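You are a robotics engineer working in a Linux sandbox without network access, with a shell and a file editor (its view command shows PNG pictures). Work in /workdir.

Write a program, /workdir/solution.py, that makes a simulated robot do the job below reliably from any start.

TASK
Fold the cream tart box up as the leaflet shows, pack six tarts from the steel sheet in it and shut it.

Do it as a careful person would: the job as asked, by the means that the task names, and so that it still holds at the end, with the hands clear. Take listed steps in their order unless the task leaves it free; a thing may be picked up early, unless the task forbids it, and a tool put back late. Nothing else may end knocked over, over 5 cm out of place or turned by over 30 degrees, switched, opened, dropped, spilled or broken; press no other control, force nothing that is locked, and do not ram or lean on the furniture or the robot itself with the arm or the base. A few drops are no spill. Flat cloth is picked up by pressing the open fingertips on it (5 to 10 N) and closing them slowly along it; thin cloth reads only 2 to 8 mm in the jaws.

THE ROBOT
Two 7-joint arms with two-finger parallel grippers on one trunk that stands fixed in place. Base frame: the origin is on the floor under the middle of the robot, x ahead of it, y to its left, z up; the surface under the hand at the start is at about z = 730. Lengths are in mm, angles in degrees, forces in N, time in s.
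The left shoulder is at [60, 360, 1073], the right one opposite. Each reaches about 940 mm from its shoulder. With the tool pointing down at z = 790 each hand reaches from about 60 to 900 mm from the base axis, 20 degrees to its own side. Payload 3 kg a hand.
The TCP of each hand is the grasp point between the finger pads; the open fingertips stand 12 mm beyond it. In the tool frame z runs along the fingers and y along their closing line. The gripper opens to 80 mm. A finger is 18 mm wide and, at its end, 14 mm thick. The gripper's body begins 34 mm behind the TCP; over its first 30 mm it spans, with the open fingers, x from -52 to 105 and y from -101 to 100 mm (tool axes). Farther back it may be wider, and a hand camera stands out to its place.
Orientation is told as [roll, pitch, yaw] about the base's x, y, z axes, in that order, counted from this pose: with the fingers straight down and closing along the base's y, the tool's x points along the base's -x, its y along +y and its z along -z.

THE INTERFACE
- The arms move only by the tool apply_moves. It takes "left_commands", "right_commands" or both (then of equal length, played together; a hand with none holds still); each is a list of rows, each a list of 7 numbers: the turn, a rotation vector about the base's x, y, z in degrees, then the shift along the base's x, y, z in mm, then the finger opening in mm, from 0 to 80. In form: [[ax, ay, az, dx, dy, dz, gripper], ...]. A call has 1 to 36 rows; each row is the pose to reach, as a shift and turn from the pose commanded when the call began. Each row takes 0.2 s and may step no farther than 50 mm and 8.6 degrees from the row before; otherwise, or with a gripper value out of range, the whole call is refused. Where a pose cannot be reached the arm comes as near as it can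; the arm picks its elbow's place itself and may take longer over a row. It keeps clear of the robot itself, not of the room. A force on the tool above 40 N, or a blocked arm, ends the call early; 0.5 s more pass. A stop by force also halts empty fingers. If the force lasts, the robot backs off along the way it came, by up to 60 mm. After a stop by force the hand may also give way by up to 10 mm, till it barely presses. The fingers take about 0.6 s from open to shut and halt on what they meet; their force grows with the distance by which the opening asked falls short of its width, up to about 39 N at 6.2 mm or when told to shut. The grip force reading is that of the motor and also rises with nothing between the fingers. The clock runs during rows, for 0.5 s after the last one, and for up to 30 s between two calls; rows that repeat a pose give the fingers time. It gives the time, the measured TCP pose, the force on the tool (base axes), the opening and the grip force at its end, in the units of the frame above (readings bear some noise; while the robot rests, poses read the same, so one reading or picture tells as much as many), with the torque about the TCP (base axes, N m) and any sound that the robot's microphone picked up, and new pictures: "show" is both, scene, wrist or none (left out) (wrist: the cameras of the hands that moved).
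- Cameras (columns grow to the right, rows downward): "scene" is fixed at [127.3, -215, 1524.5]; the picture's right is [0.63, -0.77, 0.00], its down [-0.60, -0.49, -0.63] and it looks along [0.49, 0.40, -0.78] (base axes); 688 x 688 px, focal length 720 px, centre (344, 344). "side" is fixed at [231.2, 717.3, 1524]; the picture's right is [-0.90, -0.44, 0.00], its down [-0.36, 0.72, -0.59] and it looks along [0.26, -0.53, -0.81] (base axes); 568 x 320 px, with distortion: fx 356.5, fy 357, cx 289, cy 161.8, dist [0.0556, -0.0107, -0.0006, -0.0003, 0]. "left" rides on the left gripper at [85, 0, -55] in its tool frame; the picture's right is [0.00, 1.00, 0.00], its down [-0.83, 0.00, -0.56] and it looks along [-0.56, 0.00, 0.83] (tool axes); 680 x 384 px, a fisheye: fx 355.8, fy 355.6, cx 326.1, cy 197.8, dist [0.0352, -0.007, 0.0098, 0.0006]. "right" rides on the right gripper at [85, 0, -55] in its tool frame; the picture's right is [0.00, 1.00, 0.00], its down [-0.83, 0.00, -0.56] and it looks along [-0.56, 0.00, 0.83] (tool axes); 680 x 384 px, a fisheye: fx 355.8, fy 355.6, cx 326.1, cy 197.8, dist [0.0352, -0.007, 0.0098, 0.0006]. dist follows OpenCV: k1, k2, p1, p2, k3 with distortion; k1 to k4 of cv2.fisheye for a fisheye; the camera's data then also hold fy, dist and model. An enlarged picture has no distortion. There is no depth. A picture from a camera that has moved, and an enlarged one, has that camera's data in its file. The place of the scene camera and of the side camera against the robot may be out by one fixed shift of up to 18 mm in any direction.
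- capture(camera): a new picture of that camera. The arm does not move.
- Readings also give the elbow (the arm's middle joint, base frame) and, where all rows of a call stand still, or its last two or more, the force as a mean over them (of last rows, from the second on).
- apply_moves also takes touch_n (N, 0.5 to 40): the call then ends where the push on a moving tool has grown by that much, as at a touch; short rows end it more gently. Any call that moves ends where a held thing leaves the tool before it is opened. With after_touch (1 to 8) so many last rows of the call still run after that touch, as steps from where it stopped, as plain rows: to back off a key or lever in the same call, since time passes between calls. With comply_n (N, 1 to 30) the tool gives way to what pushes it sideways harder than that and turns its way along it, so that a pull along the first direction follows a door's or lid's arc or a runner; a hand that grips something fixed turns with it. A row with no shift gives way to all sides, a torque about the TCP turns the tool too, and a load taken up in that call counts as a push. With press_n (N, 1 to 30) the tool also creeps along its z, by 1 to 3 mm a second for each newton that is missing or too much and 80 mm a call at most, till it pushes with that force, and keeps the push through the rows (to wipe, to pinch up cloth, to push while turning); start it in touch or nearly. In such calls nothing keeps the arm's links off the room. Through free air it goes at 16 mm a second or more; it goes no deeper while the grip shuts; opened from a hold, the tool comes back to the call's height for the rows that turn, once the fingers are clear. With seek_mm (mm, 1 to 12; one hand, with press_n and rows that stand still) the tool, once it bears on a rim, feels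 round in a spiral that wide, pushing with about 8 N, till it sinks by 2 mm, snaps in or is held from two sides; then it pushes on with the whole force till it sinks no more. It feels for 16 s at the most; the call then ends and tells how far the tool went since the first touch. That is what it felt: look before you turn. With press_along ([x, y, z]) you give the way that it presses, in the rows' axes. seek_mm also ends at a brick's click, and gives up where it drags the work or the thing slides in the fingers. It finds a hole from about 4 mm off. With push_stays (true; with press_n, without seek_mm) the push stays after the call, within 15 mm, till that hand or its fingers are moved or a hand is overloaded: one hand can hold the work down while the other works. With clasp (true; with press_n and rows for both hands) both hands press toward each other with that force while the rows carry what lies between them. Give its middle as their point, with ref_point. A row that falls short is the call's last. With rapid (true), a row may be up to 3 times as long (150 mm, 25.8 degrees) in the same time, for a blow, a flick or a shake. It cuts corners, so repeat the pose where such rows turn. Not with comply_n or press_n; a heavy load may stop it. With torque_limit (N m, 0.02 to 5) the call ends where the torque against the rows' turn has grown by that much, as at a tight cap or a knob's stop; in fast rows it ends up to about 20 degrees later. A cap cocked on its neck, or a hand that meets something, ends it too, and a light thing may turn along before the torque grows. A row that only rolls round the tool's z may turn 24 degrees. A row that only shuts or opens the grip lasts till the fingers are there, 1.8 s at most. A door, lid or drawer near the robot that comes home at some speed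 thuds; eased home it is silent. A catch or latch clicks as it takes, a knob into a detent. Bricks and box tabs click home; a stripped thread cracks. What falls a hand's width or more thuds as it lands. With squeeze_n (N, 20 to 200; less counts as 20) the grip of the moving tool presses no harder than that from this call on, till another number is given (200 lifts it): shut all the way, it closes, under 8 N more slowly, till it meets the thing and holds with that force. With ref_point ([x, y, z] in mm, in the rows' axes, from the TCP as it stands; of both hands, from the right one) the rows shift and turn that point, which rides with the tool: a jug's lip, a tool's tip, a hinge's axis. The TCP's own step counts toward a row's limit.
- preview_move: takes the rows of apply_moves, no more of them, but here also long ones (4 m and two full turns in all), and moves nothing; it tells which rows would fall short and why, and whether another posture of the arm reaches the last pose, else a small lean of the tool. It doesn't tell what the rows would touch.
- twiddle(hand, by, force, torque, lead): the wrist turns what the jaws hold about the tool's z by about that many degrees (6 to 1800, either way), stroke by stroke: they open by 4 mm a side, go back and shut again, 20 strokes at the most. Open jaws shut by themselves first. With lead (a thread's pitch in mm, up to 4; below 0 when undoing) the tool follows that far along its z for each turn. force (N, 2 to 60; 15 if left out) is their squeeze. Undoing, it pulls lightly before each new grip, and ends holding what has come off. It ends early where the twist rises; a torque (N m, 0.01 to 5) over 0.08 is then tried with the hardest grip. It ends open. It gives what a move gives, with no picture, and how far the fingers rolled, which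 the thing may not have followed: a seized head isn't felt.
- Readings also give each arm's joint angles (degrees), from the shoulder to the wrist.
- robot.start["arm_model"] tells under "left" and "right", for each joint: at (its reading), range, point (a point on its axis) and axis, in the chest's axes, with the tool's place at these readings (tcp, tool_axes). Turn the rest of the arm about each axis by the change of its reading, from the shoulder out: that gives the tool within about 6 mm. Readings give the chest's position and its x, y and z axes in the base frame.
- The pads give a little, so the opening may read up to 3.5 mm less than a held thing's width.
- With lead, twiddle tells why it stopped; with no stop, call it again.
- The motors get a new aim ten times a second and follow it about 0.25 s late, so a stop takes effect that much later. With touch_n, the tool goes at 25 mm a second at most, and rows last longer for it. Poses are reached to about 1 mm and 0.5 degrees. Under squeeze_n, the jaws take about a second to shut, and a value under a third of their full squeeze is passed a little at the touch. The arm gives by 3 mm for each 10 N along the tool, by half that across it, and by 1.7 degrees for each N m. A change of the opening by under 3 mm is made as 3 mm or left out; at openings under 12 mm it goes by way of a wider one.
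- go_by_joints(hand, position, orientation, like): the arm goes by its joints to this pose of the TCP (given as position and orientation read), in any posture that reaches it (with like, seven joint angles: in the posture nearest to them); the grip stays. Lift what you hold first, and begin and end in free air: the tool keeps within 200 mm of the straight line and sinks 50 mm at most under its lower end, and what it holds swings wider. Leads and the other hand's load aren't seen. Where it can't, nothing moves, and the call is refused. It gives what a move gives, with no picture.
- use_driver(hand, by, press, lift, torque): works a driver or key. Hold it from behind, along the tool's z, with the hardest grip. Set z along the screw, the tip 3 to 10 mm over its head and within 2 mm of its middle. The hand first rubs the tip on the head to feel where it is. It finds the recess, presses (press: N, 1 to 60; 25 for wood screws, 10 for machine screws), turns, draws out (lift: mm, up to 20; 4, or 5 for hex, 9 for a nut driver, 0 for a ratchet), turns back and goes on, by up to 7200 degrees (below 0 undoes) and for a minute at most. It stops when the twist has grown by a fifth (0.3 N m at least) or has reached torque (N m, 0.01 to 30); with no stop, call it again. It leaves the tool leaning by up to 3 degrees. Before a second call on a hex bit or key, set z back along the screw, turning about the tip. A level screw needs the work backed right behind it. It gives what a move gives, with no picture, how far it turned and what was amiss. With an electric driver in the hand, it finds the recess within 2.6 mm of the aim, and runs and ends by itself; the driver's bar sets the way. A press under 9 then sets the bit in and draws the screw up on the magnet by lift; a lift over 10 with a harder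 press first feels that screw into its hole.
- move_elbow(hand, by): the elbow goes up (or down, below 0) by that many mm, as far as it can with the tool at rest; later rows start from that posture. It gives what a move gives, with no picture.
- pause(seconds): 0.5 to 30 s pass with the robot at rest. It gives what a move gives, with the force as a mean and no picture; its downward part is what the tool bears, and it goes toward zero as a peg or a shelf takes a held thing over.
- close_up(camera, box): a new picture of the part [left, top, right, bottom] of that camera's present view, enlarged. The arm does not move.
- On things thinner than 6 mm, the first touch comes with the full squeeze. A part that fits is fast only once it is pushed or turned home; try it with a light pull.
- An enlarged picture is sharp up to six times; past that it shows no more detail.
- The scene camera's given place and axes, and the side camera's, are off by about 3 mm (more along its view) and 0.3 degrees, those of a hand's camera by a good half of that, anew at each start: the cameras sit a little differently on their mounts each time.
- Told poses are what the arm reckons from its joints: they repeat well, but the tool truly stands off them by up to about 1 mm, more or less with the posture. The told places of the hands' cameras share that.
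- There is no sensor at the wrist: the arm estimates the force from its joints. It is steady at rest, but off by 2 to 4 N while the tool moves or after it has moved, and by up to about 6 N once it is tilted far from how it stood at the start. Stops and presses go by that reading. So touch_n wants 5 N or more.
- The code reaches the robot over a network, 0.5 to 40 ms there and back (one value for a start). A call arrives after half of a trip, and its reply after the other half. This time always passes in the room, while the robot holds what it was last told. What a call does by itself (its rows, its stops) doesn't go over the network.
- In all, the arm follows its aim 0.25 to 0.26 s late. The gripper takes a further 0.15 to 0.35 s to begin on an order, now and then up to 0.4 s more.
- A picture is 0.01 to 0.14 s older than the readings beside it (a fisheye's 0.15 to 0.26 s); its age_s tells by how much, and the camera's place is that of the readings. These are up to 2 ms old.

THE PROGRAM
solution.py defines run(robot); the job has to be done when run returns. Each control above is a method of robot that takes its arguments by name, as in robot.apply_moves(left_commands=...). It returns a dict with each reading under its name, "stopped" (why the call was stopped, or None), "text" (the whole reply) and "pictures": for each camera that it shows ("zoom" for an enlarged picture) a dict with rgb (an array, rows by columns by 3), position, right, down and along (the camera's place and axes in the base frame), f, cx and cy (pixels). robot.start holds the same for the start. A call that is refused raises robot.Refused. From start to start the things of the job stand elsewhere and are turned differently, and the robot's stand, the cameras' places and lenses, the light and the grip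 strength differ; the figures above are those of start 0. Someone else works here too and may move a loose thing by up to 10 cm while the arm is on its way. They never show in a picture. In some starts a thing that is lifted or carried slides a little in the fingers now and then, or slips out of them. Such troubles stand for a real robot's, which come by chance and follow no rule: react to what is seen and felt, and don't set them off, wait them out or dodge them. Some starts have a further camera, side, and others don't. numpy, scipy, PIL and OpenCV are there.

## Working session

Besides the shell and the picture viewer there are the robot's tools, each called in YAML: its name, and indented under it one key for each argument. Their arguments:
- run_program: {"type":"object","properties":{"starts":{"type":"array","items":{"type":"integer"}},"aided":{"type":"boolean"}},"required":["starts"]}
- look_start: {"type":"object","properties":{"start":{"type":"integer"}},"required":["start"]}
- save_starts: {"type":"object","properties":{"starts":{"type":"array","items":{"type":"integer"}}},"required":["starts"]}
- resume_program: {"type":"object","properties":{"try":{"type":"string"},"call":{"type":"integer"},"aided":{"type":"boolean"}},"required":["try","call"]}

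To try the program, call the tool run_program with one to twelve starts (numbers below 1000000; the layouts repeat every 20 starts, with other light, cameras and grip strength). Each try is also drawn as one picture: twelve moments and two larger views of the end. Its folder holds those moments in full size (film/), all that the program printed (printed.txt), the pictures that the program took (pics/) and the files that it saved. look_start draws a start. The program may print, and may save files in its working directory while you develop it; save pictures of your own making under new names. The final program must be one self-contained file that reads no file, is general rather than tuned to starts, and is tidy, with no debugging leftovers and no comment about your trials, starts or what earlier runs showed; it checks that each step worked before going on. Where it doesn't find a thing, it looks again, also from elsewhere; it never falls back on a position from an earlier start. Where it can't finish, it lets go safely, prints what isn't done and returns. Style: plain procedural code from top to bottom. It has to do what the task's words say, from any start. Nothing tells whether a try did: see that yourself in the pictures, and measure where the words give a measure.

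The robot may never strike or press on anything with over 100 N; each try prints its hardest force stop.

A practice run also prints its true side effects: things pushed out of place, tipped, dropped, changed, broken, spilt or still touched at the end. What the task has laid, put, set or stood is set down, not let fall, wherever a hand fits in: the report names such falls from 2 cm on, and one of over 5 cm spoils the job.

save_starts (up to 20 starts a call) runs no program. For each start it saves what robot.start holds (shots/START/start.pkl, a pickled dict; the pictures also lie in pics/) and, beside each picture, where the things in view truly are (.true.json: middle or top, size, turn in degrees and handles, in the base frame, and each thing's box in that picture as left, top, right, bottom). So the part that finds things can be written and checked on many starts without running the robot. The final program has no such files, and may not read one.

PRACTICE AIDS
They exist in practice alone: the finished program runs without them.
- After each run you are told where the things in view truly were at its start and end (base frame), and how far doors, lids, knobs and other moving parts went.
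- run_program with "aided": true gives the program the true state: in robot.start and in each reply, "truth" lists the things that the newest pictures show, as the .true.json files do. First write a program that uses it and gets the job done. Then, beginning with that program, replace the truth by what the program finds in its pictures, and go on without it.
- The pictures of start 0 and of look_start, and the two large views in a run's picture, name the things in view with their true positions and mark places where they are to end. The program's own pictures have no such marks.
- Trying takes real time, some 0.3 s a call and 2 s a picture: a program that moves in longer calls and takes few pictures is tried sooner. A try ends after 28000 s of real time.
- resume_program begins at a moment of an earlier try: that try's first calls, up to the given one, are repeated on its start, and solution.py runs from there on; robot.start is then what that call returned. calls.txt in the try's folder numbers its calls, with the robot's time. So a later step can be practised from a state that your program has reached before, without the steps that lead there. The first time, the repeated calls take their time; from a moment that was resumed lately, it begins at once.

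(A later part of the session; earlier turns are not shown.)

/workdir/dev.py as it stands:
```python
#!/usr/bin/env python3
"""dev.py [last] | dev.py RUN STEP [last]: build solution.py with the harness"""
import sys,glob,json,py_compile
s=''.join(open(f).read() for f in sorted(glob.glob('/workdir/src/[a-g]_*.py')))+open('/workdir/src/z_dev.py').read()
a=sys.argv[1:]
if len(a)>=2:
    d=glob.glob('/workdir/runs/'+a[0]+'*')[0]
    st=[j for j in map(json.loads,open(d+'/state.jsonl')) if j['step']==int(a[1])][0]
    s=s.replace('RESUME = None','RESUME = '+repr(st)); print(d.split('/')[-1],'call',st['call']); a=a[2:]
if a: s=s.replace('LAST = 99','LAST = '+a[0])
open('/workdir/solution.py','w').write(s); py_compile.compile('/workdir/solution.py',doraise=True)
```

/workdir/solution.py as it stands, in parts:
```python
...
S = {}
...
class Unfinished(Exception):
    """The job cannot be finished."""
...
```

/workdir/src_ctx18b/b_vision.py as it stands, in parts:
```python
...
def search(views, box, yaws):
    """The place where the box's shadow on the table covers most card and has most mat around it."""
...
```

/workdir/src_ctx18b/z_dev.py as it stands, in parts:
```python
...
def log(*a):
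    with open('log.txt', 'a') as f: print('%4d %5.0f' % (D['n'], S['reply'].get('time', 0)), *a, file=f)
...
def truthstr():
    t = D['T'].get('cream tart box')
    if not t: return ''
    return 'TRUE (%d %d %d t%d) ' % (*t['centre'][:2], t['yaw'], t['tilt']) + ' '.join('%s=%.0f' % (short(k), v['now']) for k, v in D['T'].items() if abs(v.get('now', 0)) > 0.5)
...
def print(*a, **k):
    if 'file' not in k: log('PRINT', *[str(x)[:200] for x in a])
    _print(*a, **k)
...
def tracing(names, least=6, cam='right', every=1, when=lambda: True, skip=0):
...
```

```bash
cd /workdir && cat src/b_vision.py | sed -n 1,230p
```

```text
# ---------------------------------------------------------------- the box as hinged panels

def band(half_width, y0, y1):
    return [(-half_width, y0), (half_width, y0), (half_width, y1), (-half_width, y1)]


def blank_panels():
    """Each panel of the flat blank: its parent, a point of its crease, the way out from it, its outline."""
    panels = {
        'base': (None, (0, 0), X, band(91.5, -76.5, 76.5)),
        'front wall': ('base', (0, -76.5), -Y, band(92.8, -121.7, -76.5)),
        'wall top': ('front wall', (0, -121.7), -Y, band(88.5, -128.4, -121.7)),
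        'inner wall': ('wall top', (0, -128.4), -Y, [(-88.5, -128.4), (88.5, -128.4), (85.7, -170.2), (-85.7, -170.2)]),
        'back wall': ('base', (0, 76.5), Y, band(91.5, 76.5, 121.5)),
        'lid': ('back wall', (0, 121.5), Y, band(87.5, 121.5, 264.5)),
        'tuck': ('lid', (0, 264.5), Y, [(-82.2, 264.5), (82.2, 264.5), (70.5, 301.2), (-70.5, 301.2)]),
    }
    for hand, s in SIDE.items():
        def mirrored(outline):
            return [(s * x, y) for x, y in outline]
        side = hand + ' side'
        panels[side] = ('base', (s * 91.5, 0), s * X, mirrored([(91.5, -73.5), (136.4, -73.5), (136.4, 73.5), (91.5, 73.5)]))
        panels[hand + ' back ear'] = (side, (0, 73.5), Y, mirrored(
            [(94.8, 73.5), (134.4, 73.5), (134.4, 106), (124, 126.1), (94.8, 126.1)]))
        panels[hand + ' front ear'] = (side, (0, -73.5), -Y, mirrored(
            [(94.8, -73.5), (134.4, -73.5), (134.4, -111), (123.5, -130.6), (94.8, -130.6)]))
        panels[hand + ' wing'] = ('lid', (s * 86.6, 0), s * X, mirrored(
            [(86.6, 127), (98, 133), (108, 142), (117, 155), (123.7, 169), (123.7, 244), (86.6, 258.5)]))
        panels[hand + ' tab'] = ('inner wall', (0, -170.2), -Y, mirrored([(33, -170.2), (67, -170.2), (66, -173.1), (34, -173.1)]))
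    return panels


PANELS = blank_panels()
SLABS = {name: np.array([(x, y, z) for z in (0, CARD) for x, y in panel[3]]) for name, panel in PANELS.items()}
PLACE = ['x', 'y', 'yaw']


def panel_frames(box):
    """For each panel, the turn and shift that take it from the flat blank into the base frame."""
    frames = {None: (rot(Z, box['yaw']), np.array([box['x'], box['y'], TABLE]))}
    for name, (parent, crease, out, _) in PANELS.items():
        turn, shift = frames[parent]
        if box.get(name):
            pivot = np.array([*crease, CARD / 2])
            fold = rot([out[1], -out[0], 0], box[name])
            turn, shift = turn @ fold, shift + turn @ (pivot - fold @ pivot)
        frames[name] = turn, shift
    return frames


def panel_corners(box):
    frames = panel_frames(box)
    return {name: slab @ frames[name][0].T + frames[name][1] for name, slab in SLABS.items()}


# ---------------------------------------------------------------- pictures

FOCAL = 356.0
SIZE = (920, 520)
CENTRE = np.array(SIZE) / 2
CARD_WARMTH = 0.45


def straightened(picture):
    """A fisheye picture as a pinhole camera would take it, and where it has content."""
    u, v = np.meshgrid((np.arange(SIZE[0]) - CENTRE[0]) / FOCAL, (np.arange(SIZE[1]) - CENTRE[1]) / FOCAL)
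    radius = np.hypot(u, v) + 1e-9
    angle = np.arctan(radius)
    scale = angle * np.polyval([*picture['dist'][3::-1], 1], angle ** 2) / radius
    column = (picture['cx'] + picture['f'] * u * scale).astype(np.float32)
    row = (picture['cy'] + picture['fy'] * v * scale).astype(np.float32)
    height, width = picture['rgb'].shape[:2]
    image = cv2.remap(picture['rgb'].astype(np.float32), column, row, cv2.INTER_LINEAR)
    return image, (column > 1) & (row > 1) & (column < width - 2) & (row < height - 2)


def view_of(hand, picture):
    """A picture as warmth: 0 on the mat, about 0.6 on grey, 1 on card and over 2 on pastry."""
    image, seen = straightened(picture)
    red, _, blue = cv2.split(cv2.GaussianBlur(image, (0, 0), 0.7) + 3)
    ratio = np.log(red / blue)
    lit = np.sort(ratio[seen & (blue > 45)])
    bluest = lit[len(lit) // 50]
    level = float(np.median(lit[lit < bluest + 0.1]))
    if hand not in S['mat'] or level < S['mat'][hand] + 0.06:
        S['mat'][hand] = level
    level = S['mat'][hand]
    warmth = np.where(seen & (red + blue > 30), (ratio - level) / CARD_WARMTH, 0.6).astype(np.float32)
    return {'hand': hand, 'warmth': warmth, 'seen': seen, 'bright': red + blue,
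            'blueness': blue - red * np.float32(np.exp(-level - CARD_WARMTH)),
            'mat': warmth < 0.3, 'card': (warmth > 0.85) & (warmth < 1.6),
            'position': np.array(picture['position'], float),
            'axes': np.array([picture['right'], picture['down'], picture['along']], float).T}


def snap(hand):
    return view_of(hand, S['robot'].capture(camera=hand)['pictures'][hand])


def camera(view, mount=None):
    """Place and axes of a view's camera, corrected for how it sits on its mount."""
    mount = S['mount'][view['hand']] if mount is None else mount
    return (view['position'] + view['axes'] @ mount[:3],
            view['axes'] @ Rotation.from_rotvec(np.radians(mount[3:6])).as_matrix())


def project(place, points):
    local = (points - place[0]) @ place[1]
    return CENTRE + FOCAL * local[..., :2] / np.maximum(local[..., 2:], 15)


def sample(image, pixels, outside):
    pixels = np.clip(pixels, -9, 9999).astype(np.float32)
    return cv2.remap(image, pixels[..., 0], pixels[..., 1], cv2.INTER_LINEAR, borderValue=outside)


def filled(polygons, size):
    mask = np.zeros(size[::-1], np.uint8)
    for polygon in polygons:
        cv2.fillConvexPoly(mask, cv2.convexHull(np.round(polygon * 8).astype(np.int32)), 1, shift=3)
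    return mask


# ---------------------------------------------------------------- fitting the box to pictures

def outline_points(view, box):
    """Points of the model's outer outline in a view: their panels, flat places, pixels and outward normals."""
    place = camera(view)
    pixels = {name: project(place, corners) for name, corners in panel_corners(box).items()}
    covered = filled(pixels.values(), SIZE).astype(np.float32)
    frames = panel_frames(box)
    owners, flat, spots, normals = [], [], [], []
    for index, (name, corners) in enumerate(pixels.items()):
        hull = cv2.convexHull(corners.astype(np.float32), returnPoints=False)[:, 0]
        for i, j in zip(hull, np.roll(hull, -1)):
            along = corners[j] - corners[i]
            count = int(min(np.linalg.norm(along), 900) / 5)
            if count:
                points = SLABS[name][i] + (np.arange(count)[:, None] + 0.5) / count * (SLABS[name][j] - SLABS[name][i])
                normal = unit([along[1], -along[0]])
                owners += [index] * count
                flat.append(points)
                spots.append(project(place, points @ frames[name][0].T + frames[name][1]))
                normals += [normal * np.sign(normal @ (corners[i] - corners.mean(0)))] * count
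    if not owners:
        return np.zeros(0, int), np.zeros((0, 3)), np.zeros((0, 2)), np.zeros((0, 2))
    flat, spots, normals = np.vstack(flat), np.vstack(spots), np.array(normals)
    beyond = spots[:, None] + normals[:, None] * np.array([2.0, 4.0, 6.0])[:, None]
    keep = (sample(covered, beyond, 1).max(1) < 0.5) & (sample(view['seen'].astype(np.float32), beyond, 0).min(1) > 0.9)
    return np.array(owners)[keep], flat[keep], spots[keep], normals[keep]


def edge_matches(view, box, reach):
    """For each outline point, the nearest place along its normal where card gives way to mat."""
    owners, flat, spots, normals = outline_points(view, box)
    if not len(owners):
        return owners, flat, spots, normals
    steps = np.arange(-reach - 4, reach + 4.1, 0.5)
    pixels = spots[:, None] + normals[:, None] * steps[:, None]
    warmth, blueness = sample(view['warmth'], pixels, 0.6), sample(view['blueness'], pixels, 0)
    k = np.arange(8, len(steps) - 9)
    half = (blueness[:, k + 6] + blueness[:, k + 8]) / 4
    inside = np.maximum(warmth[:, k - 5], warmth[:, k - 8])
    crossing = ((blueness[:, k] < half) & (blueness[:, k + 1] >= half) & (inside > 0.8) & (inside < 1.7)
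                & (warmth[:, k + 6] < 0.35) & (warmth[:, k + 8] < 0.3))
    best = np.where(crossing, abs(steps[k]), np.inf).argmin(1)
    rows = np.arange(len(best))
    low, high = blueness[rows, k[best]], blueness[rows, k[best] + 1]
    offset = steps[k[best]] + 0.5 * (half[rows, best] - low) / np.maximum(high - low, 1e-3)
    found = crossing[rows, best]
    return owners[found], flat[found], (spots + normals * offset[:, None])[found], normals[found]


def edge_errors(box, views, matches, mounts):
    frames = panel_frames(box)
    turns = np.array([frames[name][0] for name in PANELS])
    shifts = np.array([frames[name][1] for name in PANELS])
    errors = []
    for view, (owners, flat, edges, normals) in zip(views, matches):
        mount = mounts[view['hand']]
        pixels = project(camera(view, mount), np.einsum('nij,nj->ni', turns[owners], flat) + shifts[owners])
        errors.append(((edges - pixels) * normals).sum(1) - mount[6])
    return np.concatenate(errors)


def fit(views, box, hinges=(), reaches=(16, 8, 4, 3)):
    """The box's place and the named hinge angles that suit the outlines best.

    Also gives the number of outline points that agree and how far the place may be off, in mm.
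    """
    names = PLACE + list(hinges)
    first = np.array([box.get(name, 0.0) for name in names], float)
    leeway = np.array([15, 15, 8] + [12] * len(hinges), float)
    bound = np.array([200, 200, 60] + [14] * len(hinges), float)
    values = first
    for reach in reaches:
        matches = [edge_matches(view, {**box, **dict(zip(names, values))}, reach) for view in views]

        def misfit(v):
            return np.r_[edge_errors({**box, **dict(zip(names, v))}, views, matches, S['mount']), (v - first) / leeway]

        result = least_squares(misfit, values, bounds=(first - bound, first + bound), loss='cauchy', f_scale=reach / 4, max_nfev=12)
        values = result.x
    spread = np.sqrt(abs(np.diag(np.linalg.pinv(result.jac.T @ result.jac))))
    agreeing = int((abs(result.fun[:-len(names)]) < 1.5).sum())
    return {**box, **dict(zip(names, values.tolist()))}, agreeing, float(np.linalg.norm(spread[:3] * [1, 1, 2.5]))


def calibrate(views, box):
    """Find the mounts of both hand cameras together with the place of the flat blank."""
    leeway = np.tile([2, 2, 2, 0.25, 0.25, 0.25, 1], 2)
    values = np.r_[[box[name] for name in PLACE], S['mount']['left'], S['mount']['right']]
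    for reach in (8, 4, 3):
        matches = [edge_matches(view, box, reach) for view in views]

        def misfit(v):
            mounts = {'left': v[3:10], 'right': v[10:]}
            return np.r_[edge_errors(dict(zip(PLACE, v)), views, matches, mounts), 3 * v[3:] / leeway]

        values = least_squares(misfit, values, loss='soft_l1', f_scale=reach / 4, max_nfev=12).x
        box = dict(zip(PLACE, values.tolist()))
        S['mount'] = {'left': values[3:10], 'right': values[10:]}
    return box


# ---------------------------------------------------------------- the table from above

CELL = 4.0
```

```bash
cd /workdir && ./dev.py 143_start193 7 7 && cat >> solution.py <<'E'
TRIES = 1
def make_room(*a): pass
_lfe = lift_front_edge
def lift_front_edge():
    tracing(['front wall', 'wall top', 'inner wall'], least=3, cam='right', every=2)
    _lfe()
    raise Unfinished('probe end')
E
sed -n 230,346p src/b_vision.py
```

```text
143_start193 call 274
CELL = 4.0
GRID = np.stack(np.meshgrid(np.arange(100, 1100, CELL), np.arange(-480, 1000, CELL), indexing='ij'), -1)


def from_above(view, key, places=GRID, height=0.0, outside=0.0):
    points = np.concatenate([places, np.full(places.shape[:-1] + (1,), TABLE + height)], -1)
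    place = camera(view)
    ahead = (points - place[0]) @ place[1][:, 2] > 15
    return np.where(ahead, sample(view[key].astype(np.float32), project(place, points), outside), outside)


def correlate(image, kernel):
    return cv2.filter2D(image.astype(np.float32), -1, kernel.astype(np.float32), borderType=cv2.BORDER_CONSTANT)


def search(views, box, yaws):
    """The place where the box's shadow on the table covers most card and has most mat around it."""
    maps = [(from_above(view, 'card'), from_above(view, 'mat')) for view in views]
    best = (-np.inf, box)
    for yaw in yaws:
        corners = panel_corners({**box, 'yaw': yaw}).values()
        score = 0
        for view, (card, mat) in zip(views, maps):
            eye = camera(view)[0]
            shadows = [eye + (c - eye) * (eye[2] - TABLE) / np.maximum(eye[2] - c[:, 2:], 40) for c in corners]
            shape = filled([((s[:, :2] - [box['x'], box['y']]) / CELL + 90)[:, ::-1] for s in shadows], (181, 181))
            ring = cv2.dilate(shape, np.ones((7, 7), np.uint8)) - shape
            score = score + correlate(card, shape - 3.0 * ring) + correlate(mat, 3.0 * ring - 2.0 * shape)
        if score.max() > best[0]:
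            x, y = GRID[np.unravel_index(score.argmax(), score.shape)]
            best = score.max(), {**box, 'x': x, 'y': y, 'yaw': float(yaw)}
    return best[1]


def over_table(view, pixels):
    """Whether pixels look at the table rather than past its edge, where the floor may have the colour of card."""
    eye, axes = camera(view)
    rays = (pixels - CENTRE) / FOCAL @ axes.T[:2] + axes[:, 2]
    return eye[0] + rays[..., 0] * (TABLE - eye[2]) / np.minimum(rays[..., 2], -1e-3) > S.get('edge', 0) + 12


def contradiction(views, box):
    """The share of the model's outline that the pictures clearly show to be elsewhere."""
    wrong = right = 0
    for view in views:
        _, _, spots, normals = outline_points(view, box)
        if len(spots):
            inner, outer = sample(view['warmth'], spots[:, None] + normals[:, None] * [[-4], [4]], 0.6).T
            wrong += ((inner < 0.3) | ((outer > 0.95) & (outer < 1.5) & over_table(view, spots))).sum()
            right += ((inner > 0.8) & (outer < 0.3)).sum()
    return wrong / max(wrong + right, 1)


def scan_hinges(views, box, choices):
    """Of several sets of hinge angles, the first that covers about as much card and as little mat as any."""
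    pixels = np.indices(SIZE).T
    worth = [(view['card'] & over_table(view, pixels)) - 2.0 * view['mat'] for view in views]
    scores = []
    for choice in choices:
        corners = panel_corners({**box, **choice}).values()
        scores.append(sum((filled([project(camera(view), c) for c in corners], SIZE) * w).sum()
                          for view, w in zip(views, worth)))
    return {**box, **choices[int(np.argmax(np.array(scores) > max(scores) - 150))]}


def find_tarts(view, height=22.5):
    """The middles of the round pastry tops in a view. Tops that touch are told apart by their cores."""
    places = view['position'][:2] - 400 + np.indices((800, 800)).transpose(1, 2, 0)
    pastry = (from_above(view, 'warmth', places, height) > 1.75).astype(np.uint8)
    pastry = cv2.morphologyEx(pastry, cv2.MORPH_CLOSE, np.ones((3, 3), np.uint8))
    outlines = cv2.findContours(pastry, cv2.RETR_LIST, cv2.CHAIN_APPROX_NONE)[0]
    cv2.drawContours(pastry, [outline for outline in outlines if cv2.contourArea(outline) < 300], -1, 1, cv2.FILLED)
    cores = (cv2.distanceTransform(pastry, cv2.DIST_L2, 5) > 13).astype(np.uint8)
    points, tarts = places[pastry > 0], []
    for core in cv2.findContours(cores, cv2.RETR_EXTERNAL, cv2.CHAIN_APPROX_NONE)[0]:
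        (column, row), radius = cv2.minEnclosingCircle(core)
        distances = np.linalg.norm(points - places[round(row), round(column)], axis=1)
        if 3 < radius < 14 and (distances < 19).sum() > 960 and (abs(distances - 27) < 2).sum() < 380:
            tarts.append(points[distances < 24].mean(0))
    return tarts


def mat_map(views):
    """Where the mat shows from above in any of the views."""
    mat = np.max([from_above(view, 'mat') for view in views], 0) > 0.9
    return cv2.morphologyEx(mat.astype(np.uint8), cv2.MORPH_OPEN, np.ones((3, 3), np.uint8)) > 0


def find_bounds(views):
    """Find the table's near edge, the wall to the left and the mat's end to the right."""
    mat = mat_map(views)
    columns, rows = mat.sum(0) > 25, mat.sum(1) > 25
    if not columns.any() or not rows.any():
        raise Trouble('the mat is not in view')
    S['edge'] = np.percentile(GRID[mat.argmax(0)[columns], 0, 0], 25) - CELL / 2
    S['mat end'] = np.percentile(GRID[0, mat.argmax(1)[rows], 1], 20)
    S['wall'] = max(620, np.percentile(GRID[0, -1 - mat[:, ::-1].argmax(1)[rows], 1], 80))


def find_leaflet(views):
    """Find the leaflet's foot as a long straight gap in the mat."""
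    mat = mat_map(views)
    blank = filled([((c[:, :2] - GRID[0, 0]) / CELL)[:, ::-1] for c in panel_corners(S['box']).values()], mat.shape[::-1])
    known = cv2.dilate(blank, np.ones((3, 3), np.uint8)) > 0
    known |= sheet_distance(np.dstack([GRID, np.full(mat.shape, TABLE)])) < 4
    seen = np.max([from_above(view, 'seen') for view in views], 0) > 0.9
    evidence = np.where(mat | known, 1.0, -1.0 * seen) * (GRID[..., 0] > S['edge'] + 150)
    offsets = (np.indices((141, 141)).transpose(1, 2, 0) - 70) * CELL
    best = -np.inf
    for yaw in np.arange(-40, 41, 2.0):
        depth, across = offsets @ [cos(yaw), sin(yaw)], abs(offsets @ [-sin(yaw), cos(yaw)])
        stand = (depth > 0) & (depth < 40) & (across < 210)
        around = (depth > -40) & (depth < 40) & (across < 250) & ~stand
        score = correlate(evidence, around - 1.5 * stand)
        if score.max() > best:
            best = score.max()
            S['leaflet'] = (*GRID[np.unravel_index(score.argmax(), score.shape)], yaw)
```

resume_program:
  try: "143_start193"
  call: 274
  aided: true

```text
start 193: the program ran to its end; ended at 559 s after 43 calls; force stops 0; side effects: none; picture: runs/144_start193/film.png
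truly, at the start (base frame, mm): cream tart box middle [538.0, 154.0, 731.0], turned 34.0 degrees; tart middle [364.0, -165.0, 744.0], turned 94.0 degrees; cream tart box inside top [537.0, 155.0, 733.0], turned 34.0 degrees; tart middle [432.0, -192.0, 744.0], turned 144.0 degrees; tart middle [391.0, -96.0, 744.0], turned 69.0 degrees; tart middle [500.0, -218.0, 744.0], turned -166.0 degrees; tart middle [527.0, -149.0, 744.0], turned 169.0 degrees; tart middle [459.0, -123.0, 744.0], turned 119.0 degrees; steel sheet middle [446.0, -157.0, 734.0], turned -111.0 degrees; cream tart box front wall middle [594.0, 72.0, 731.0], turned to -0.0 degrees (shut 90.0, open 0.0); basket middle [455.0, -425.0, 748.0], turned -90.0 degrees; cream tart box right side middle [632.0, 218.0, 731.0], turned to 0.0 degrees (shut 90.0, open 0.0); cream tart box back wall middle [482.0, 236.0, 731.0], turned to -0.0 degrees (shut 90.0, open 0.0); cream tart box wall top middle [609.0, 50.0, 731.0], turned to -0.0 degrees (shut 90.0, open 0.0); cream tart box left side middle [444.0, 89.0, 731.0], turned to 0.0 degrees (shut 90.0, open 0.0); cream tart box right front ear middle [690.0, 134.0, 731.0], turned to -0.0 degrees (shut 90.0, open 0.0)
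truly, at the end (base frame, mm): cream tart box middle [482.0, 217.0, 732.0], turned 2.0 degrees; tart middle [364.0, -165.0, 744.0], turned 94.0 degrees; cream tart box inside top [482.0, 219.0, 733.0], turned 2.0 degrees; tart middle [432.0, -192.0, 744.0], turned 144.0 degrees; tart middle [391.0, -96.0, 744.0], turned 69.0 degrees; tart middle [500.0, -218.0, 744.0], turned -166.0 degrees; tart middle [527.0, -149.0, 744.0], turned 169.0 degrees; tart middle [459.0, -123.0, 744.0], turned 119.0 degrees; cream tart box right back ear middle [550.0, 296.0, 757.0], turned to 83.0 degrees (shut 90.0, open 0.0); cream tart box back wall middle [479.0, 317.0, 732.0], turned to -0.0 degrees (shut 90.0, open 0.0); cream tart box left front ear middle [422.0, 139.0, 754.0], turned to 84.3 degrees (shut 90.0, open 0.0); cream tart box inner wall middle [487.0, 67.0, 738.0], turned to 1.0 degrees (shut 90.0, open 0.0); cream tart box left back ear middle [414.0, 289.0, 754.0], turned to 89.2 degrees (shut 90.0, open 0.0); cream tart box wall top middle [486.0, 92.0, 732.0], turned to 11.4 degrees (shut 90.0, open 0.0); cream tart box front wall middle [486.0, 118.0, 732.0], turned to 0.3 degrees (shut 90.0, open 0.0); cream tart box lid middle [476.0, 410.0, 732.0], turned to 0.0 degrees (shut 90.0, open 0.0)
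truly, parts that move: cream tart box front wall turns from 90 (shut) to 0 (open) degrees: -0 at the start, -0 to 11.8 on the way, 0.3 at the end; cream tart box right side turns from 90 (shut) to 0 (open) degrees: 0 at the start, 0 to 145.4 on the way, 81.5 at the end; cream tart box back wall turns from 90 (shut) to 0 (open) degrees: -0 at the start, -0.1 to 1.8 on the way, -0 at the end; cream tart box wall top turns from 90 (shut) to 0 (open) degrees: -0 at the start, -0 to 30.5 on the way, 11.4 at the end; cream tart box left side turns from 90 (shut) to 0 (open) degrees: 0 at the start, -0.1 to 148.8 on the way, 89.3 at the end; cream tart box right front ear turns from 90 (shut) to 0 (open) degrees: -0 at the start, -26.1 to 142.9 on the way, 83.8 at the end; cream tart box right lid wing turns from 90 (shut) to 0 (open) degrees: 0 at the start, 0 to 0.3 on the way, 0.3 at the end; cream tart box lid flap turns from 90 (shut) to 0 (open) degrees: 0 at the start, 0 to 0.2 on the way, 0.2 at the end
Stopped: probe end
Not done: front wall, left wing
```

```bash
cd /workdir && grep -v "fit " runs/144_start193/log.txt | cut -c1-200; sed -n '/ 290 /,$p' runs/143_start193/moves.txt | head -24 | cut -c1-220
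```

```text
 274   520 STEP 7 front wall
 286   534  tr r [ -18.7 -195.     1.7] F [ 1. -1.  0.] fw=0 wt=0 iw=0
 288   535  tr r [ -18.4 -195.2    1.8] F [ 1. -0.  0.] fw=0 wt=0 iw=0
 291   538   pushed 11 [ -0. -16.   4.]
 293   539  tr r [ -17.6 -186.3    1.4] F [ -0. -17.   3.] fw=0 wt=-0 iw=0
 295   540  tr r [ -17.3 -185.7    3.7] F [ -4. -15.   5.] fw=1 wt=-0 iw=0
 297   541  tr r [ -17.8 -185.     6.9] F [  1. -13.  -0.] fw=1 wt=-0 iw=0
 299   542  tr r [ -17.9 -183.2   15.5] F [ -0. -14.   2.] fw=5 wt=6 iw=6
 301   543  tr r [ -17.6 -180.4   23.7] F [ -1. -11.   2.] fw=6 wt=12 iw=11
 303   544  tr r [ -17.6 -176.    33.1] F [  0. -12.   2.] fw=8 wt=15 iw=14
 305   544  tr r [ -17.8 -169.2   43.5] F [ 1. -6.  1.] fw=11 wt=26 iw=14
 307   545  tr r [ -17.7 -165.2   47.5] F [ 0. -6.  1.] fw=12 wt=30 iw=14
 309   547  tr r [ -18.3 -184.2   22.4] F [ 1. -0. -0.] fw=0 wt=11 iw=1
 311   548  tr r [ -19.  -197.8    4.1] F [0. 2. 2.] fw=0 wt=11 iw=1
 317   559 PRINT Stopped: probe end
 317   559 PRINT Not done: front wall, left wing
```

```bash
cd /workdir && ./dev.py 143_start193 7 7 && cat >> solution.py <<'E'
TRIES = 1
_lfe = lift_front_edge
def lift_front_edge():
    _lfe()
    S['robot'].capture(camera='right'); log('after lift', truthstr())
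    tracing(['front wall', 'wall top', 'inner wall'], least=20, cam='right', every=2)
def lock_front(): raise Unfinished('probe end')
E
```

```text
143_start193 call 274
```

resume_program:
  try: "143_start193"
  call: 274
  aided: true

```text
start 193: the program ran to its end; ended at 577 s after 68 calls; force stops 0; side effects: none; picture: runs/145_start193/film.png
truly, at the start (base frame, mm): cream tart box middle [538.0, 154.0, 731.0], turned 34.0 degrees; tart middle [364.0, -165.0, 744.0], turned 94.0 degrees; cream tart box inside top [537.0, 155.0, 733.0], turned 34.0 degrees; tart middle [432.0, -192.0, 744.0], turned 144.0 degrees; tart middle [391.0, -96.0, 744.0], turned 69.0 degrees; tart middle [500.0, -218.0, 744.0], turned -166.0 degrees; tart middle [527.0, -149.0, 744.0], turned 169.0 degrees; tart middle [459.0, -123.0, 744.0], turned 119.0 degrees; steel sheet middle [446.0, -157.0, 734.0], turned -111.0 degrees; cream tart box front wall middle [594.0, 72.0, 731.0], turned to -0.0 degrees (shut 90.0, open 0.0); basket middle [455.0, -425.0, 748.0], turned -90.0 degrees; cream tart box right side middle [632.0, 218.0, 731.0], turned to 0.0 degrees (shut 90.0, open 0.0); cream tart box back wall middle [482.0, 236.0, 731.0], turned to -0.0 degrees (shut 90.0, open 0.0); cream tart box wall top middle [609.0, 50.0, 731.0], turned to -0.0 degrees (shut 90.0, open 0.0); cream tart box left side middle [444.0, 89.0, 731.0], turned to 0.0 degrees (shut 90.0, open 0.0); cream tart box right front ear middle [690.0, 134.0, 731.0], turned to -0.0 degrees (shut 90.0, open 0.0)
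truly, at the end (base frame, mm): cream tart box middle [483.0, 217.0, 731.0], turned 2.0 degrees; tart middle [364.0, -165.0, 744.0], turned 94.0 degrees; cream tart box inside top [483.0, 219.0, 733.0], turned 2.0 degrees; tart middle [432.0, -192.0, 744.0], turned 144.0 degrees; tart middle [391.0, -96.0, 744.0], turned 69.0 degrees; tart middle [500.0, -218.0, 744.0], turned -166.0 degrees; tart middle [527.0, -149.0, 744.0], turned 169.0 degrees; tart middle [459.0, -123.0, 744.0], turned 119.0 degrees; cream tart box right back ear middle [548.0, 296.0, 755.0], turned to 83.0 degrees (shut 90.0, open 0.0); cream tart box back wall middle [480.0, 316.0, 731.0], turned to -0.0 degrees (shut 90.0, open 0.0); cream tart box inner wall middle [486.0, 109.0, 788.0], turned to 20.2 degrees (shut 90.0, open 0.0); cream tart box wall top middle [486.0, 105.0, 763.0], turned to 43.2 degrees (shut 90.0, open 0.0); cream tart box left back ear middle [414.0, 289.0, 754.0], turned to 89.2 degrees (shut 90.0, open 0.0); cream tart box left front ear middle [422.0, 139.0, 755.0], turned to 84.6 degrees (shut 90.0, open 0.0); cream tart box lid middle [477.0, 410.0, 732.0], turned to 0.0 degrees (shut 90.0, open 0.0); cream tart box front wall middle [486.0, 123.0, 746.0], turned to 38.3 degrees (shut 90.0, open 0.0)
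truly, parts that move: cream tart box front wall turns from 90 (shut) to 0 (open) degrees: -0 at the start, -0 to 90.6 on the way, 38.3 at the end; cream tart box right side turns from 90 (shut) to 0 (open) degrees: 0 at the start, 0 to 87.1 on the way, 87.1 at the end; cream tart box back wall turns from 90 (shut) to 0 (open) degrees: -0 at the start, -0.1 to 2.2 on the way, -0 at the end; cream tart box wall top turns from 90 (shut) to 0 (open) degrees: -0 at the start, -0 to 97.9 on the way, 43.2 at the end; cream tart box left side turns from 90 (shut) to 0 (open) degrees: 0 at the start, 0 to 90.2 on the way, 89.2 at the end; cream tart box right front ear turns from 90 (shut) to 0 (open) degrees: -0 at the start, -0 to 83.8 on the way, 83.8 at the end; cream tart box left front ear turns from 90 (shut) to 0 (open) degrees: 84.3 at the start, 84.3 to 90.3 on the way, 84.6 at the end; cream tart box lid turns from 90 (shut) to 0 (open) degrees: 0.1 at the start, 0 to 0.2 on the way, 0 at the end
Stopped: probe end
Not done: front wall, left wing
```

```bash
cd /workdir && grep -v "fit " runs/145_start193/log.txt | cut -c1-200; sed -n '/^290 /,$p' runs/143_start193/moves.txt | head -14 | cut -c1-220
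```

```text
 274   520 STEP 7 front wall
 274   520   room [20. 11.] 20
 288   537   pushed 11 [  0. -16.   4.]
 291   543 after lift TRUE (484 220 2 t0) rfe=84 lfe=84 rs=89 wt=10 ls=82 lbe=83 rbe=89 iw=1
 294   546  tr r [ -68.1 -216.8    6.5] F [-0. -0. -1.] fw=0 wt=10 iw=1
 296   547  tr r [ -67.9 -204.1    6.4] F [ 0. -1. -0.] fw=0 wt=10 iw=1
 298   548  tr r [ -67.7 -202.9   13.5] F [ 1. -3. -0.] fw=0 wt=11 iw=1
 300   549  tr r [ -67.9 -199.    23.7] F [ 0. -4. -0.] fw=0 wt=16 iw=4
 302   550  tr r [ -68.1 -192.3   34.3] F [ 2. -5.  0.] fw=0 wt=20 iw=7
 304   551  tr r [ -68.2 -185.4   44.9] F [ 0. -6.  2.] fw=0 wt=25 iw=10
 306   552  tr r [ -68.  -176.7   55. ] F [ 0. -6.  1.] fw=16 wt=29 iw=12
 308   553  tr r [ -68.2 -165.    64.7] F [ 0. -4.  1.] fw=27 wt=30 iw=12
 310   554  tr r [ -68.3 -150.2   73.5] F [-1. -2.  1.] fw=40 wt=30 iw=11
 312   555  tr r [ -68.3 -134.1   79.2] F [-0. -2.  2.] fw=53 wt=29 iw=11
 314   556  tr r [ -68.5 -117.4   82.5] F [ 1. -3.  3.] fw=64 wt=29 iw=10
 316   556  tr r [ -68.1 -105.6   82.4] F [ 1. -3.  3.] fw=73 wt=29 iw=10
 318   558  tr r [-68.2 -94.5  80.2] F [ 0. -3.  4.] fw=80 wt=29 iw=10
 320   558  tr r [-68.2 -85.2  76.1] F [ 0. -1.  4.] fw=89 wt=28 iw=9
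 322   559  tr r [-68.2 -77.6  69.5] F [ 2. -2.  4.] fw=91 wt=36 iw=12
 324   560  tr r [-68.2 -71.3  60.8] F [ 0. -0.  5.] fw=90 wt=51 iw=13
 326   561  tr r [-68.  -69.6  51.1] F [1. 1. 5.] fw=88 wt=70 iw=12
 328   562  tr r [-67.9 -69.4  43.1] F [ 1. -0.  6.] fw=86 wt=89 iw=11
 330   563  tr r [-68.  -69.6  36.6] F [-0.  0.  9.] fw=87 wt=98 iw=16
 332   564  tr r [-67.5 -69.3  30.8] F [0. 1. 8.] fw=88 wt=98 iw=33
 334   565  tr r [-68.  -69.3  22.3] F [1. 1. 6.] fw=88 wt=98 iw=46
 336   566  tr r [-68.4 -69.4  12.6] F [0. 1. 3.] fw=88 wt=98 iw=56
 342   577 PRINT Stopped: probe end
 342   577 PRINT Not done: front wall, left wing
290 541.8 lift_front_edge L [ 26.7 101.8   5.5] F [-3.7  7.9 19.6] g79.9/0.1 tl 2 ey 351 | R* [ -17.8 -162.1   48.4] F [ 2.1 -5.2  1.9] g12.9/0.1 tl -0 ey -192 | 
291 544.1 lift_front_edge L [ 26.7 101.2   5.5] F [-3.8  6.6 19.9] g79.9/0.1 tl 2 ey 351 | R* [ -19.4 -198.     4.2] F [-0.5  1.8  3.6] g13.2/0.0 tl 2 ey -192 | 
292 545.1 ease_pin L* [ 26.9 100.3   5.7] F [-2.2  5.5 15.3] g79.9/0.1 tl 2 ey 351 | R [ -19.3 -198.     4.2] F [-1.1  1.5  3.9] g13.2/0.2 tl 2 ey -192 | 
293 553.2 roll_front L [26.8 99.9  5.6] F [-2.6  4.5 15.8] g79.9/0.0 tl 2 ey 351 | R* [-68.8 -71.   52.7] F [ 0.6 -0.   0.2] g38.0/0.1 tl -1 ey -155 | 
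294 555.9 roll_front L [26.8 99.9  5.7] F [-2.5  4.4 15.5] g79.9/0.1 tl 2 ey 351 | R* [-68.2 -71.8  10.4] F [ 1.1 -0.4  1. ] g38.0/0.0 tl -6 ey -122 | 
295 557.2 lock_front L [26.8 99.8  5.7] F [-2.4  4.3 15.3] g79.9/0.0 tl 2 ey 351 | R* [-68.5 -65.4  10.2] F [ 0.3 -0.6 -0.6] g24.8/0.0 tl -6 ey -118 | 
296 558.6 lock_front L [26.8 99.8  5.7] F [-2.4  4.6 15.3] g79.9/0.2 tl 2 ey 351 | R* [-67.8 -66.9  10.7] F [ 0.7 -0.  -0.1] g17.8/0.0 tl -6 ey -119 | 
297 559.9 lock_front L [26.8 99.8  5.7] F [-2.5  4.5 15.3] g79.9/0.1 tl 2 ey 351 | R* [-68.7 -70.1  12.4] F [ 1.4  0.1 -0.9] g10.9/0.0 tl -6 ey -121 | 
298 561.2 lock_front L [26.1 98.4  5.6] F [-3.4  2.2 15.9] g79.9/0.1 tl 2 ey 351 | R* [-67.7 -72.2  16.8] F [1.4 2.9 0.2] g2.6/22.0 tl -6 ey -123 | 
299 562.3 lock_front L [26.1 98.4  5.7] F [-3.3  2.3 15.7] g79.9/0.1 tl 2 ey 351 | R* [-68.1 -73.6  15.2] F [ 0.8 -0.4 -0.5] g7.6/0.1 tl -6 ey -123 | 
300 564.5 lock_front L [26.1 98.4  5.6] F [-3.2  2.3 15.8] g79.9/0.2 tl 2 ey 351 | R* [-68.6 -73.6   4. ] F [ 0.4 -1.8 -0.8] g7.6/0.0 tl -7 ey -117 | 
301 565.6 lock_front L [26.1 98.4  5.7] F [-3.3  2.3 15.8] g79.9/0.0 tl 2 ey 351 | R* [-68.7 -73.4   6.6] F [-0.3  0.1 -0.4] g30.4/0.0 tl -7 ey -118 | 
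302 566.3 leave_front L* [26.1 98.4  5.7] F [-3.2  2.3 10.8] g79.9/0.1 tl 2 ey 351 | R [-68.6 -73.4   6.5] F [-0.4  0.  -0.3] g30.4/0.0 tl -7 ey -118 | 
303 569.2 leave_front L [26.  97.   5.6] F [-2.9  0.5 11.7] g79.9/0.0 tl 2 ey 351 | R* [-68.5 -73.8  61.3] F [ 0.8 -1.4 -1.2] g79.9/0.1 tl -7 ey -139 | 
```

```bash
cd /workdir && cat > t20b.py <<'E'
import glob,re,sys
import numpy as np
def P(l,h):
    m=re.search(h+r'\*? \[(.*?)\] F \[(.*?)\] g([\d.]+)',l); return np.array([float(x) for x in m[1].split()]),np.array([float(x) for x in m[2].split()]),float(m[3])
out=[]
for d in sorted(glob.glob('runs/1[0-4]*_start*')):
    try: L=open(d+'/moves.txt').read().split('\n'); G=open(d+'/log.txt').read().split('\n')
    except: continue
    I=[i for i,l in enumerate(L) if ' lift_front_edge ' in l][::2]
    for k,i in enumerate(I[:1]):
        j=i-1; n=0
        while ' push_edge ' in L[j]: j-=1; n+=1
        c=int(L[i].split()[0])
        nxt=[g for g in G if 'located' in g and int(g.split()[0])>c]
        if not nxt: continue
        m=re.search(r'(fw=\d+)?( wt=\d+)?( iw=\d+)? \|',nxt[0])
        l0,lp,lt=P(L[j],'L')[0],P(L[i-1],'L')[0],P(L[i],'L')[0]
        rp,rt=P(L[i-1],'R'),P(L[i],'R')
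        face=lambda r:r[0][1]+r[2]/2
        out.append((face(rt)-(lt[1]-l0[1]),d[5:],n,round(lp[1]-l0[1],1),round(lt[1]-l0[1],1),round(face(rp)-(lp[1]-l0[1]),1),rp[0][2],rp[1][1],rt[0][2],rt[1][1],m[0] if m else ''))
for o in sorted(out): print('%.1f'%o[0],*o[1:])
E
python3 t20b.py
```

```text
-166.6 123_start168 1 1.1 2.1 -185.7 0.5 -14.0 47.5 -6.7 fw=89 wt=84 iw=95 |
-165.9 120_start52 1 1.3 2.4 -185.3 0.7 -14.8 47.2 -7.7 fw=52 wt=63 iw=49 |
-165.7 123_start169 1 1.3 2.5 -184.8 1.6 -13.0 47.9 -8.0 fw=89 wt=84 iw=95 |
-165.4 143_start180 2 2.1 3.6 -185.5 0.4 -17.8 46.8 -8.1 fw=89 wt=84 iw=95 |
-165.1 106_start47 1 0.7 1.1 -185.2 0.6 -16.5 47.4 -8.5 fw=89 wt=84 iw=95 |
-165.1 121_start142 2 2.6 3.4 -184.8 1.5 -13.7 47.3 -6.6 fw=89 wt=84 iw=95 |
-165.1 123_start160 2 2.9 3.9 -185.2 -0.2 -17.7 46.5 -8.1 fw=89 wt=84 iw=95 |
-164.9 123_start164 2 1.9 2.9 -185.2 0.2 -15.3 47.4 -4.6 fw=89 wt=84 iw=95 |
-164.9 121_start147 2 2.4 3.2 -185.5 1.6 -15.4 48.6 -5.1 fw=89 wt=84 iw=95 |
-164.9 100_start44 1 0.2 0.7 -184.8 0.6 -15.7 48.1 -8.5 fw=49 wt=6 iw=2 |
-164.9 121_start155 2 3.4 4.0 -186.0 1.4 -15.8 47.3 -2.8 fw=89 wt=84 iw=95 |
-164.8 143_start183 2 2.6 3.4 -185.2 0.8 -15.5 47.6 -5.9 fw=89 wt=84 iw=95 |
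-164.8 111_start47 2 2.6 3.1 -185.6 0.9 -17.6 47.5 -5.9  |
-164.8 116_start47 2 2.5 3.0 -185.4 1.1 -17.4 47.2 -7.8 fw=89 wt=84 iw=95 |
-164.6 121_start146 2 2.1 3.1 -184.8 0.7 -14.3 47.6 -5.9 fw=89 wt=84 iw=95 |
-164.5 123_start171 2 2.7 3.4 -185.8 0.8 -15.8 47.7 -5.9 fw=51 wt=60 iw=53 |
-164.4 100_start58 1 0.8 1.2 -186.0 1.2 -14.8 47.8 -5.9 fw=48 wt=6 iw=4 |
-164.2 106_start50 2 1.8 2.6 -185.4 0.9 -17.9 47.7 -6.9 fw=50 wt=50 iw=25 |
-164.1 123_start172 2 2.1 2.9 -184.6 0.9 -15.3 47.9 -5.4 fw=89 wt=84 iw=95 |
-164.1 105_start54 2 1.7 2.1 -184.5 0.8 -14.3 47.5 -7.5 fw=89 wt=84 iw=95 |
-164.1 105_start58 2 2.1 2.9 -185.4 1.3 -15.6 46.8 -5.5 fw=89 wt=84 iw=95 |
-164.1 112_start47 2 2.1 2.9 -185.8 1.4 -17.8 47.8 -6.4  |
-164.0 120_start45 2 1.7 2.5 -184.0 0.7 -13.6 47.6 -5.1 fw=89 wt=84 iw=95 |
-164.0 143_start192 2 1.6 2.2 -184.4 0.2 -17.5 46.9 -6.3 fw=89 wt=84 iw=95 |
-163.9 123_start163 2 1.9 3.1 -185.2 -0.7 -17.0 46.3 -7.1 fw=89 wt=84 iw=95 |
-163.9 121_start141 2 2.3 2.9 -185.5 1.2 -14.9 48.1 -7.8 fw=89 wt=84 iw=95 |
-163.6 143_start194 3 3.5 4.7 -186.0 1.0 -18.2 48.1 -6.4 fw=89 wt=84 iw=95 |
-163.5 106_start45 2 1.3 1.5 -184.0 0.8 -14.5 47.6 -5.9 fw=52 wt=38 iw=49 |
-163.5 143_start179 2 2.6 3.0 -185.9 -0.8 -16.8 47.5 -7.7 fw=89 wt=84 iw=95 |
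-163.4 106_start51 2 1.8 2.4 -184.6 1.3 -15.8 47.7 -4.9 fw=49 wt=56 iw=29 |
-163.1 120_start51 3 3.1 4.1 -185.2 1.6 -18.2 48.0 -6.7 fw=89 wt=84 iw=95 |
-163.0 120_start43 3 2.9 4.0 -184.0 1.2 -16.6 47.4 -6.7 fw=89 wt=84 iw=95 |
-163.0 100_start49 2 0.2 0.9 -185.1 1.0 -18.3 47.9 -7.7 fw=89 wt=84 iw=95 |
-162.9 120_start44 3 2.7 3.4 -185.0 1.4 -15.3 47.9 -6.7 fw=89 wt=84 iw=95 |
-162.9 120_start53 3 2.5 3.3 -184.5 0.8 -15.4 47.6 -6.9 fw=39 wt=45 iw=20 |
-162.9 105_start44 2 0.8 2.2 -184.5 0.6 -18.7 46.9 -7.0 fw=89 wt=84 iw=95 |
-162.8 100_start52 2 0.5 1.5 -184.6 2.1 -17.3 48.3 -5.7 fw=89 wt=84 iw=95 |
-162.8 105_start48 2 1.9 2.4 -183.7 1.2 -17.1 48.0 -6.8 fw=89 wt=84 iw=95 |
-162.8 121_start150 3 3.4 4.4 -184.8 0.5 -15.0 47.6 -5.4 fw=89 wt=84 iw=95 |
-162.8 121_start154 3 3.5 4.3 -184.6 -0.1 -14.3 46.4 -3.7 fw=52 wt=55 iw=51 |
-162.8 123_start173 3 2.9 3.8 -183.6 0.7 -16.8 47.6 -6.8 fw=89 wt=84 iw=95 |
-162.8 113_start47 3 3.3 3.8 -186.0 1.5 -19.6 47.4 -7.0 fw=89 wt=84 iw=95 |
-162.6 120_start48 3 2.9 3.7 -184.1 1.2 -17.6 47.4 -7.0 fw=89 wt=84 iw=95 |
-162.6 143_start195 3 3.5 4.1 -184.9 1.2 -16.3 47.8 -2.9 fw=89 wt=84 iw=95 |
-162.5 121_start158 3 3.1 4.1 -184.6 0.7 -18.9 47.3 -6.6 fw=89 wt=84 iw=95 |
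-162.5 143_start186 3 1.6 3.1 -184.0 0.4 -17.4 47.0 -6.1 fw=38 wt=27 iw=18 |
-162.4 123_start177 3 2.6 3.7 -184.0 1.1 -16.3 48.5 -4.6 fw=89 wt=84 iw=95 |
-162.4 121_start140 3 4.1 4.7 -184.6 0.8 -18.2 47.5 -7.2 fw=89 wt=84 iw=95 |
-162.3 100_start48 2 0.1 0.7 -183.8 1.0 -15.8 48.9 -6.8 fw=89 wt=84 iw=95 |
-162.3 116_start56 3 2.9 3.8 -184.3 0.9 -16.2 48.5 -6.7 fw=89 wt=84 iw=95 |
-162.3 119_start56 3 2.3 3.1 -184.3 1.2 -15.4 48.8 -6.7 fw=36 wt=49 iw=9 |
-162.3 143_start181 3 1.9 3.4 -185.0 0.0 -19.6 47.0 -7.3 fw=89 wt=84 iw=95 |
-162.2 118_start56 3 2.4 3.3 -184.1 1.2 -15.5 48.3 -7.0  |
-162.2 123_start162 3 3.0 3.5 -184.5 0.9 -17.3 48.5 -4.7 fw=89 wt=84 iw=95 |
-162.2 143_start188 3 3.1 3.6 -183.6 0.9 -14.2 48.2 -5.6  |
-162.2 123_start165 3 2.9 3.7 -184.4 0.5 -16.4 47.7 -4.5 fw=89 wt=84 iw=95 |
-162.1 121_start159 3 2.9 3.8 -183.6 1.6 -17.6 48.8 -7.2 fw=52 wt=52 iw=58 |
-162.0 123_start161 3 3.6 4.5 -185.4 0.8 -19.2 48.0 -6.4 fw=89 wt=84 iw=95 |
-161.9 143_start185 3 2.1 2.8 -184.1 0.4 -17.2 47.5 -6.5 fw=52 wt=61 iw=53 |
-161.7 143_start199 3 3.3 3.9 -184.6 0.0 -17.7 47.3 -8.5 fw=89 wt=84 iw=95 |
-161.4 106_start41 3 1.7 2.4 -184.2 0.7 -16.3 47.7 -7.1 fw=89 wt=84 iw=95 |
-161.4 120_start57 3 2.8 3.3 -184.1 1.2 -15.6 49.1 -2.2 fw=38 wt=47 iw=18 |
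-161.3 100_start50 2 0.1 0.6 -184.0 1.4 -15.8 47.8 -6.3 fw=89 wt=84 iw=95 |
-160.8 100_start56 3 1.3 2.1 -183.6 1.1 -17.0 47.8 -5.7 fw=36 wt=45 iw=21 |
-160.7 106_start49 3 0.3 1.0 -184.1 1.0 -17.3 48.5 -6.4 fw=89 wt=84 iw=95 |
-160.5 106_start46 3 2.0 2.5 -184.0 1.0 -15.9 48.7 -3.6 fw=89 wt=84 iw=95 |
-160.5 117_start56 4 3.4 3.9 -184.0 1.3 -17.5 48.5 -6.5 fw=42 wt=23 iw=6 |
-160.4 106_start56 3 1.7 2.2 -183.3 1.7 -18.5 48.1 -5.6 fw=89 wt=84 iw=95 |
-160.4 143_start193 4 3.9 4.8 -184.5 1.1 -17.7 48.4 -5.2 fw=16 |
-160.4 106_start42 3 1.2 1.5 -184.3 0.2 -16.6 47.8 -6.7 fw=89 wt=84 iw=95 |
-160.3 100_start51 2 1.1 1.4 -184.5 2.0 -15.1 48.1 -1.9  |
-160.2 100_start57 3 1.3 1.5 -183.6 0.8 -14.4 47.5 -3.9 fw=89 wt=84 iw=95 |
-159.7 121_start156 4 3.5 4.2 -184.0 0.8 -16.9 48.1 -4.9 fw=89 wt=84 iw=95 |
-158.6 105_start55 4 2.0 2.7 -183.6 0.9 -16.6 48.0 -4.1 fw=9 |
-158.4 106_start43 4 0.7 1.2 -183.6 1.2 -15.2 48.8 -4.5 fw=89 wt=84 iw=95 |
-157.9 100_start54 4 1.3 1.7 -183.2 0.9 -15.9 48.7 -4.6 fw=45 wt=41 iw=35 |
```

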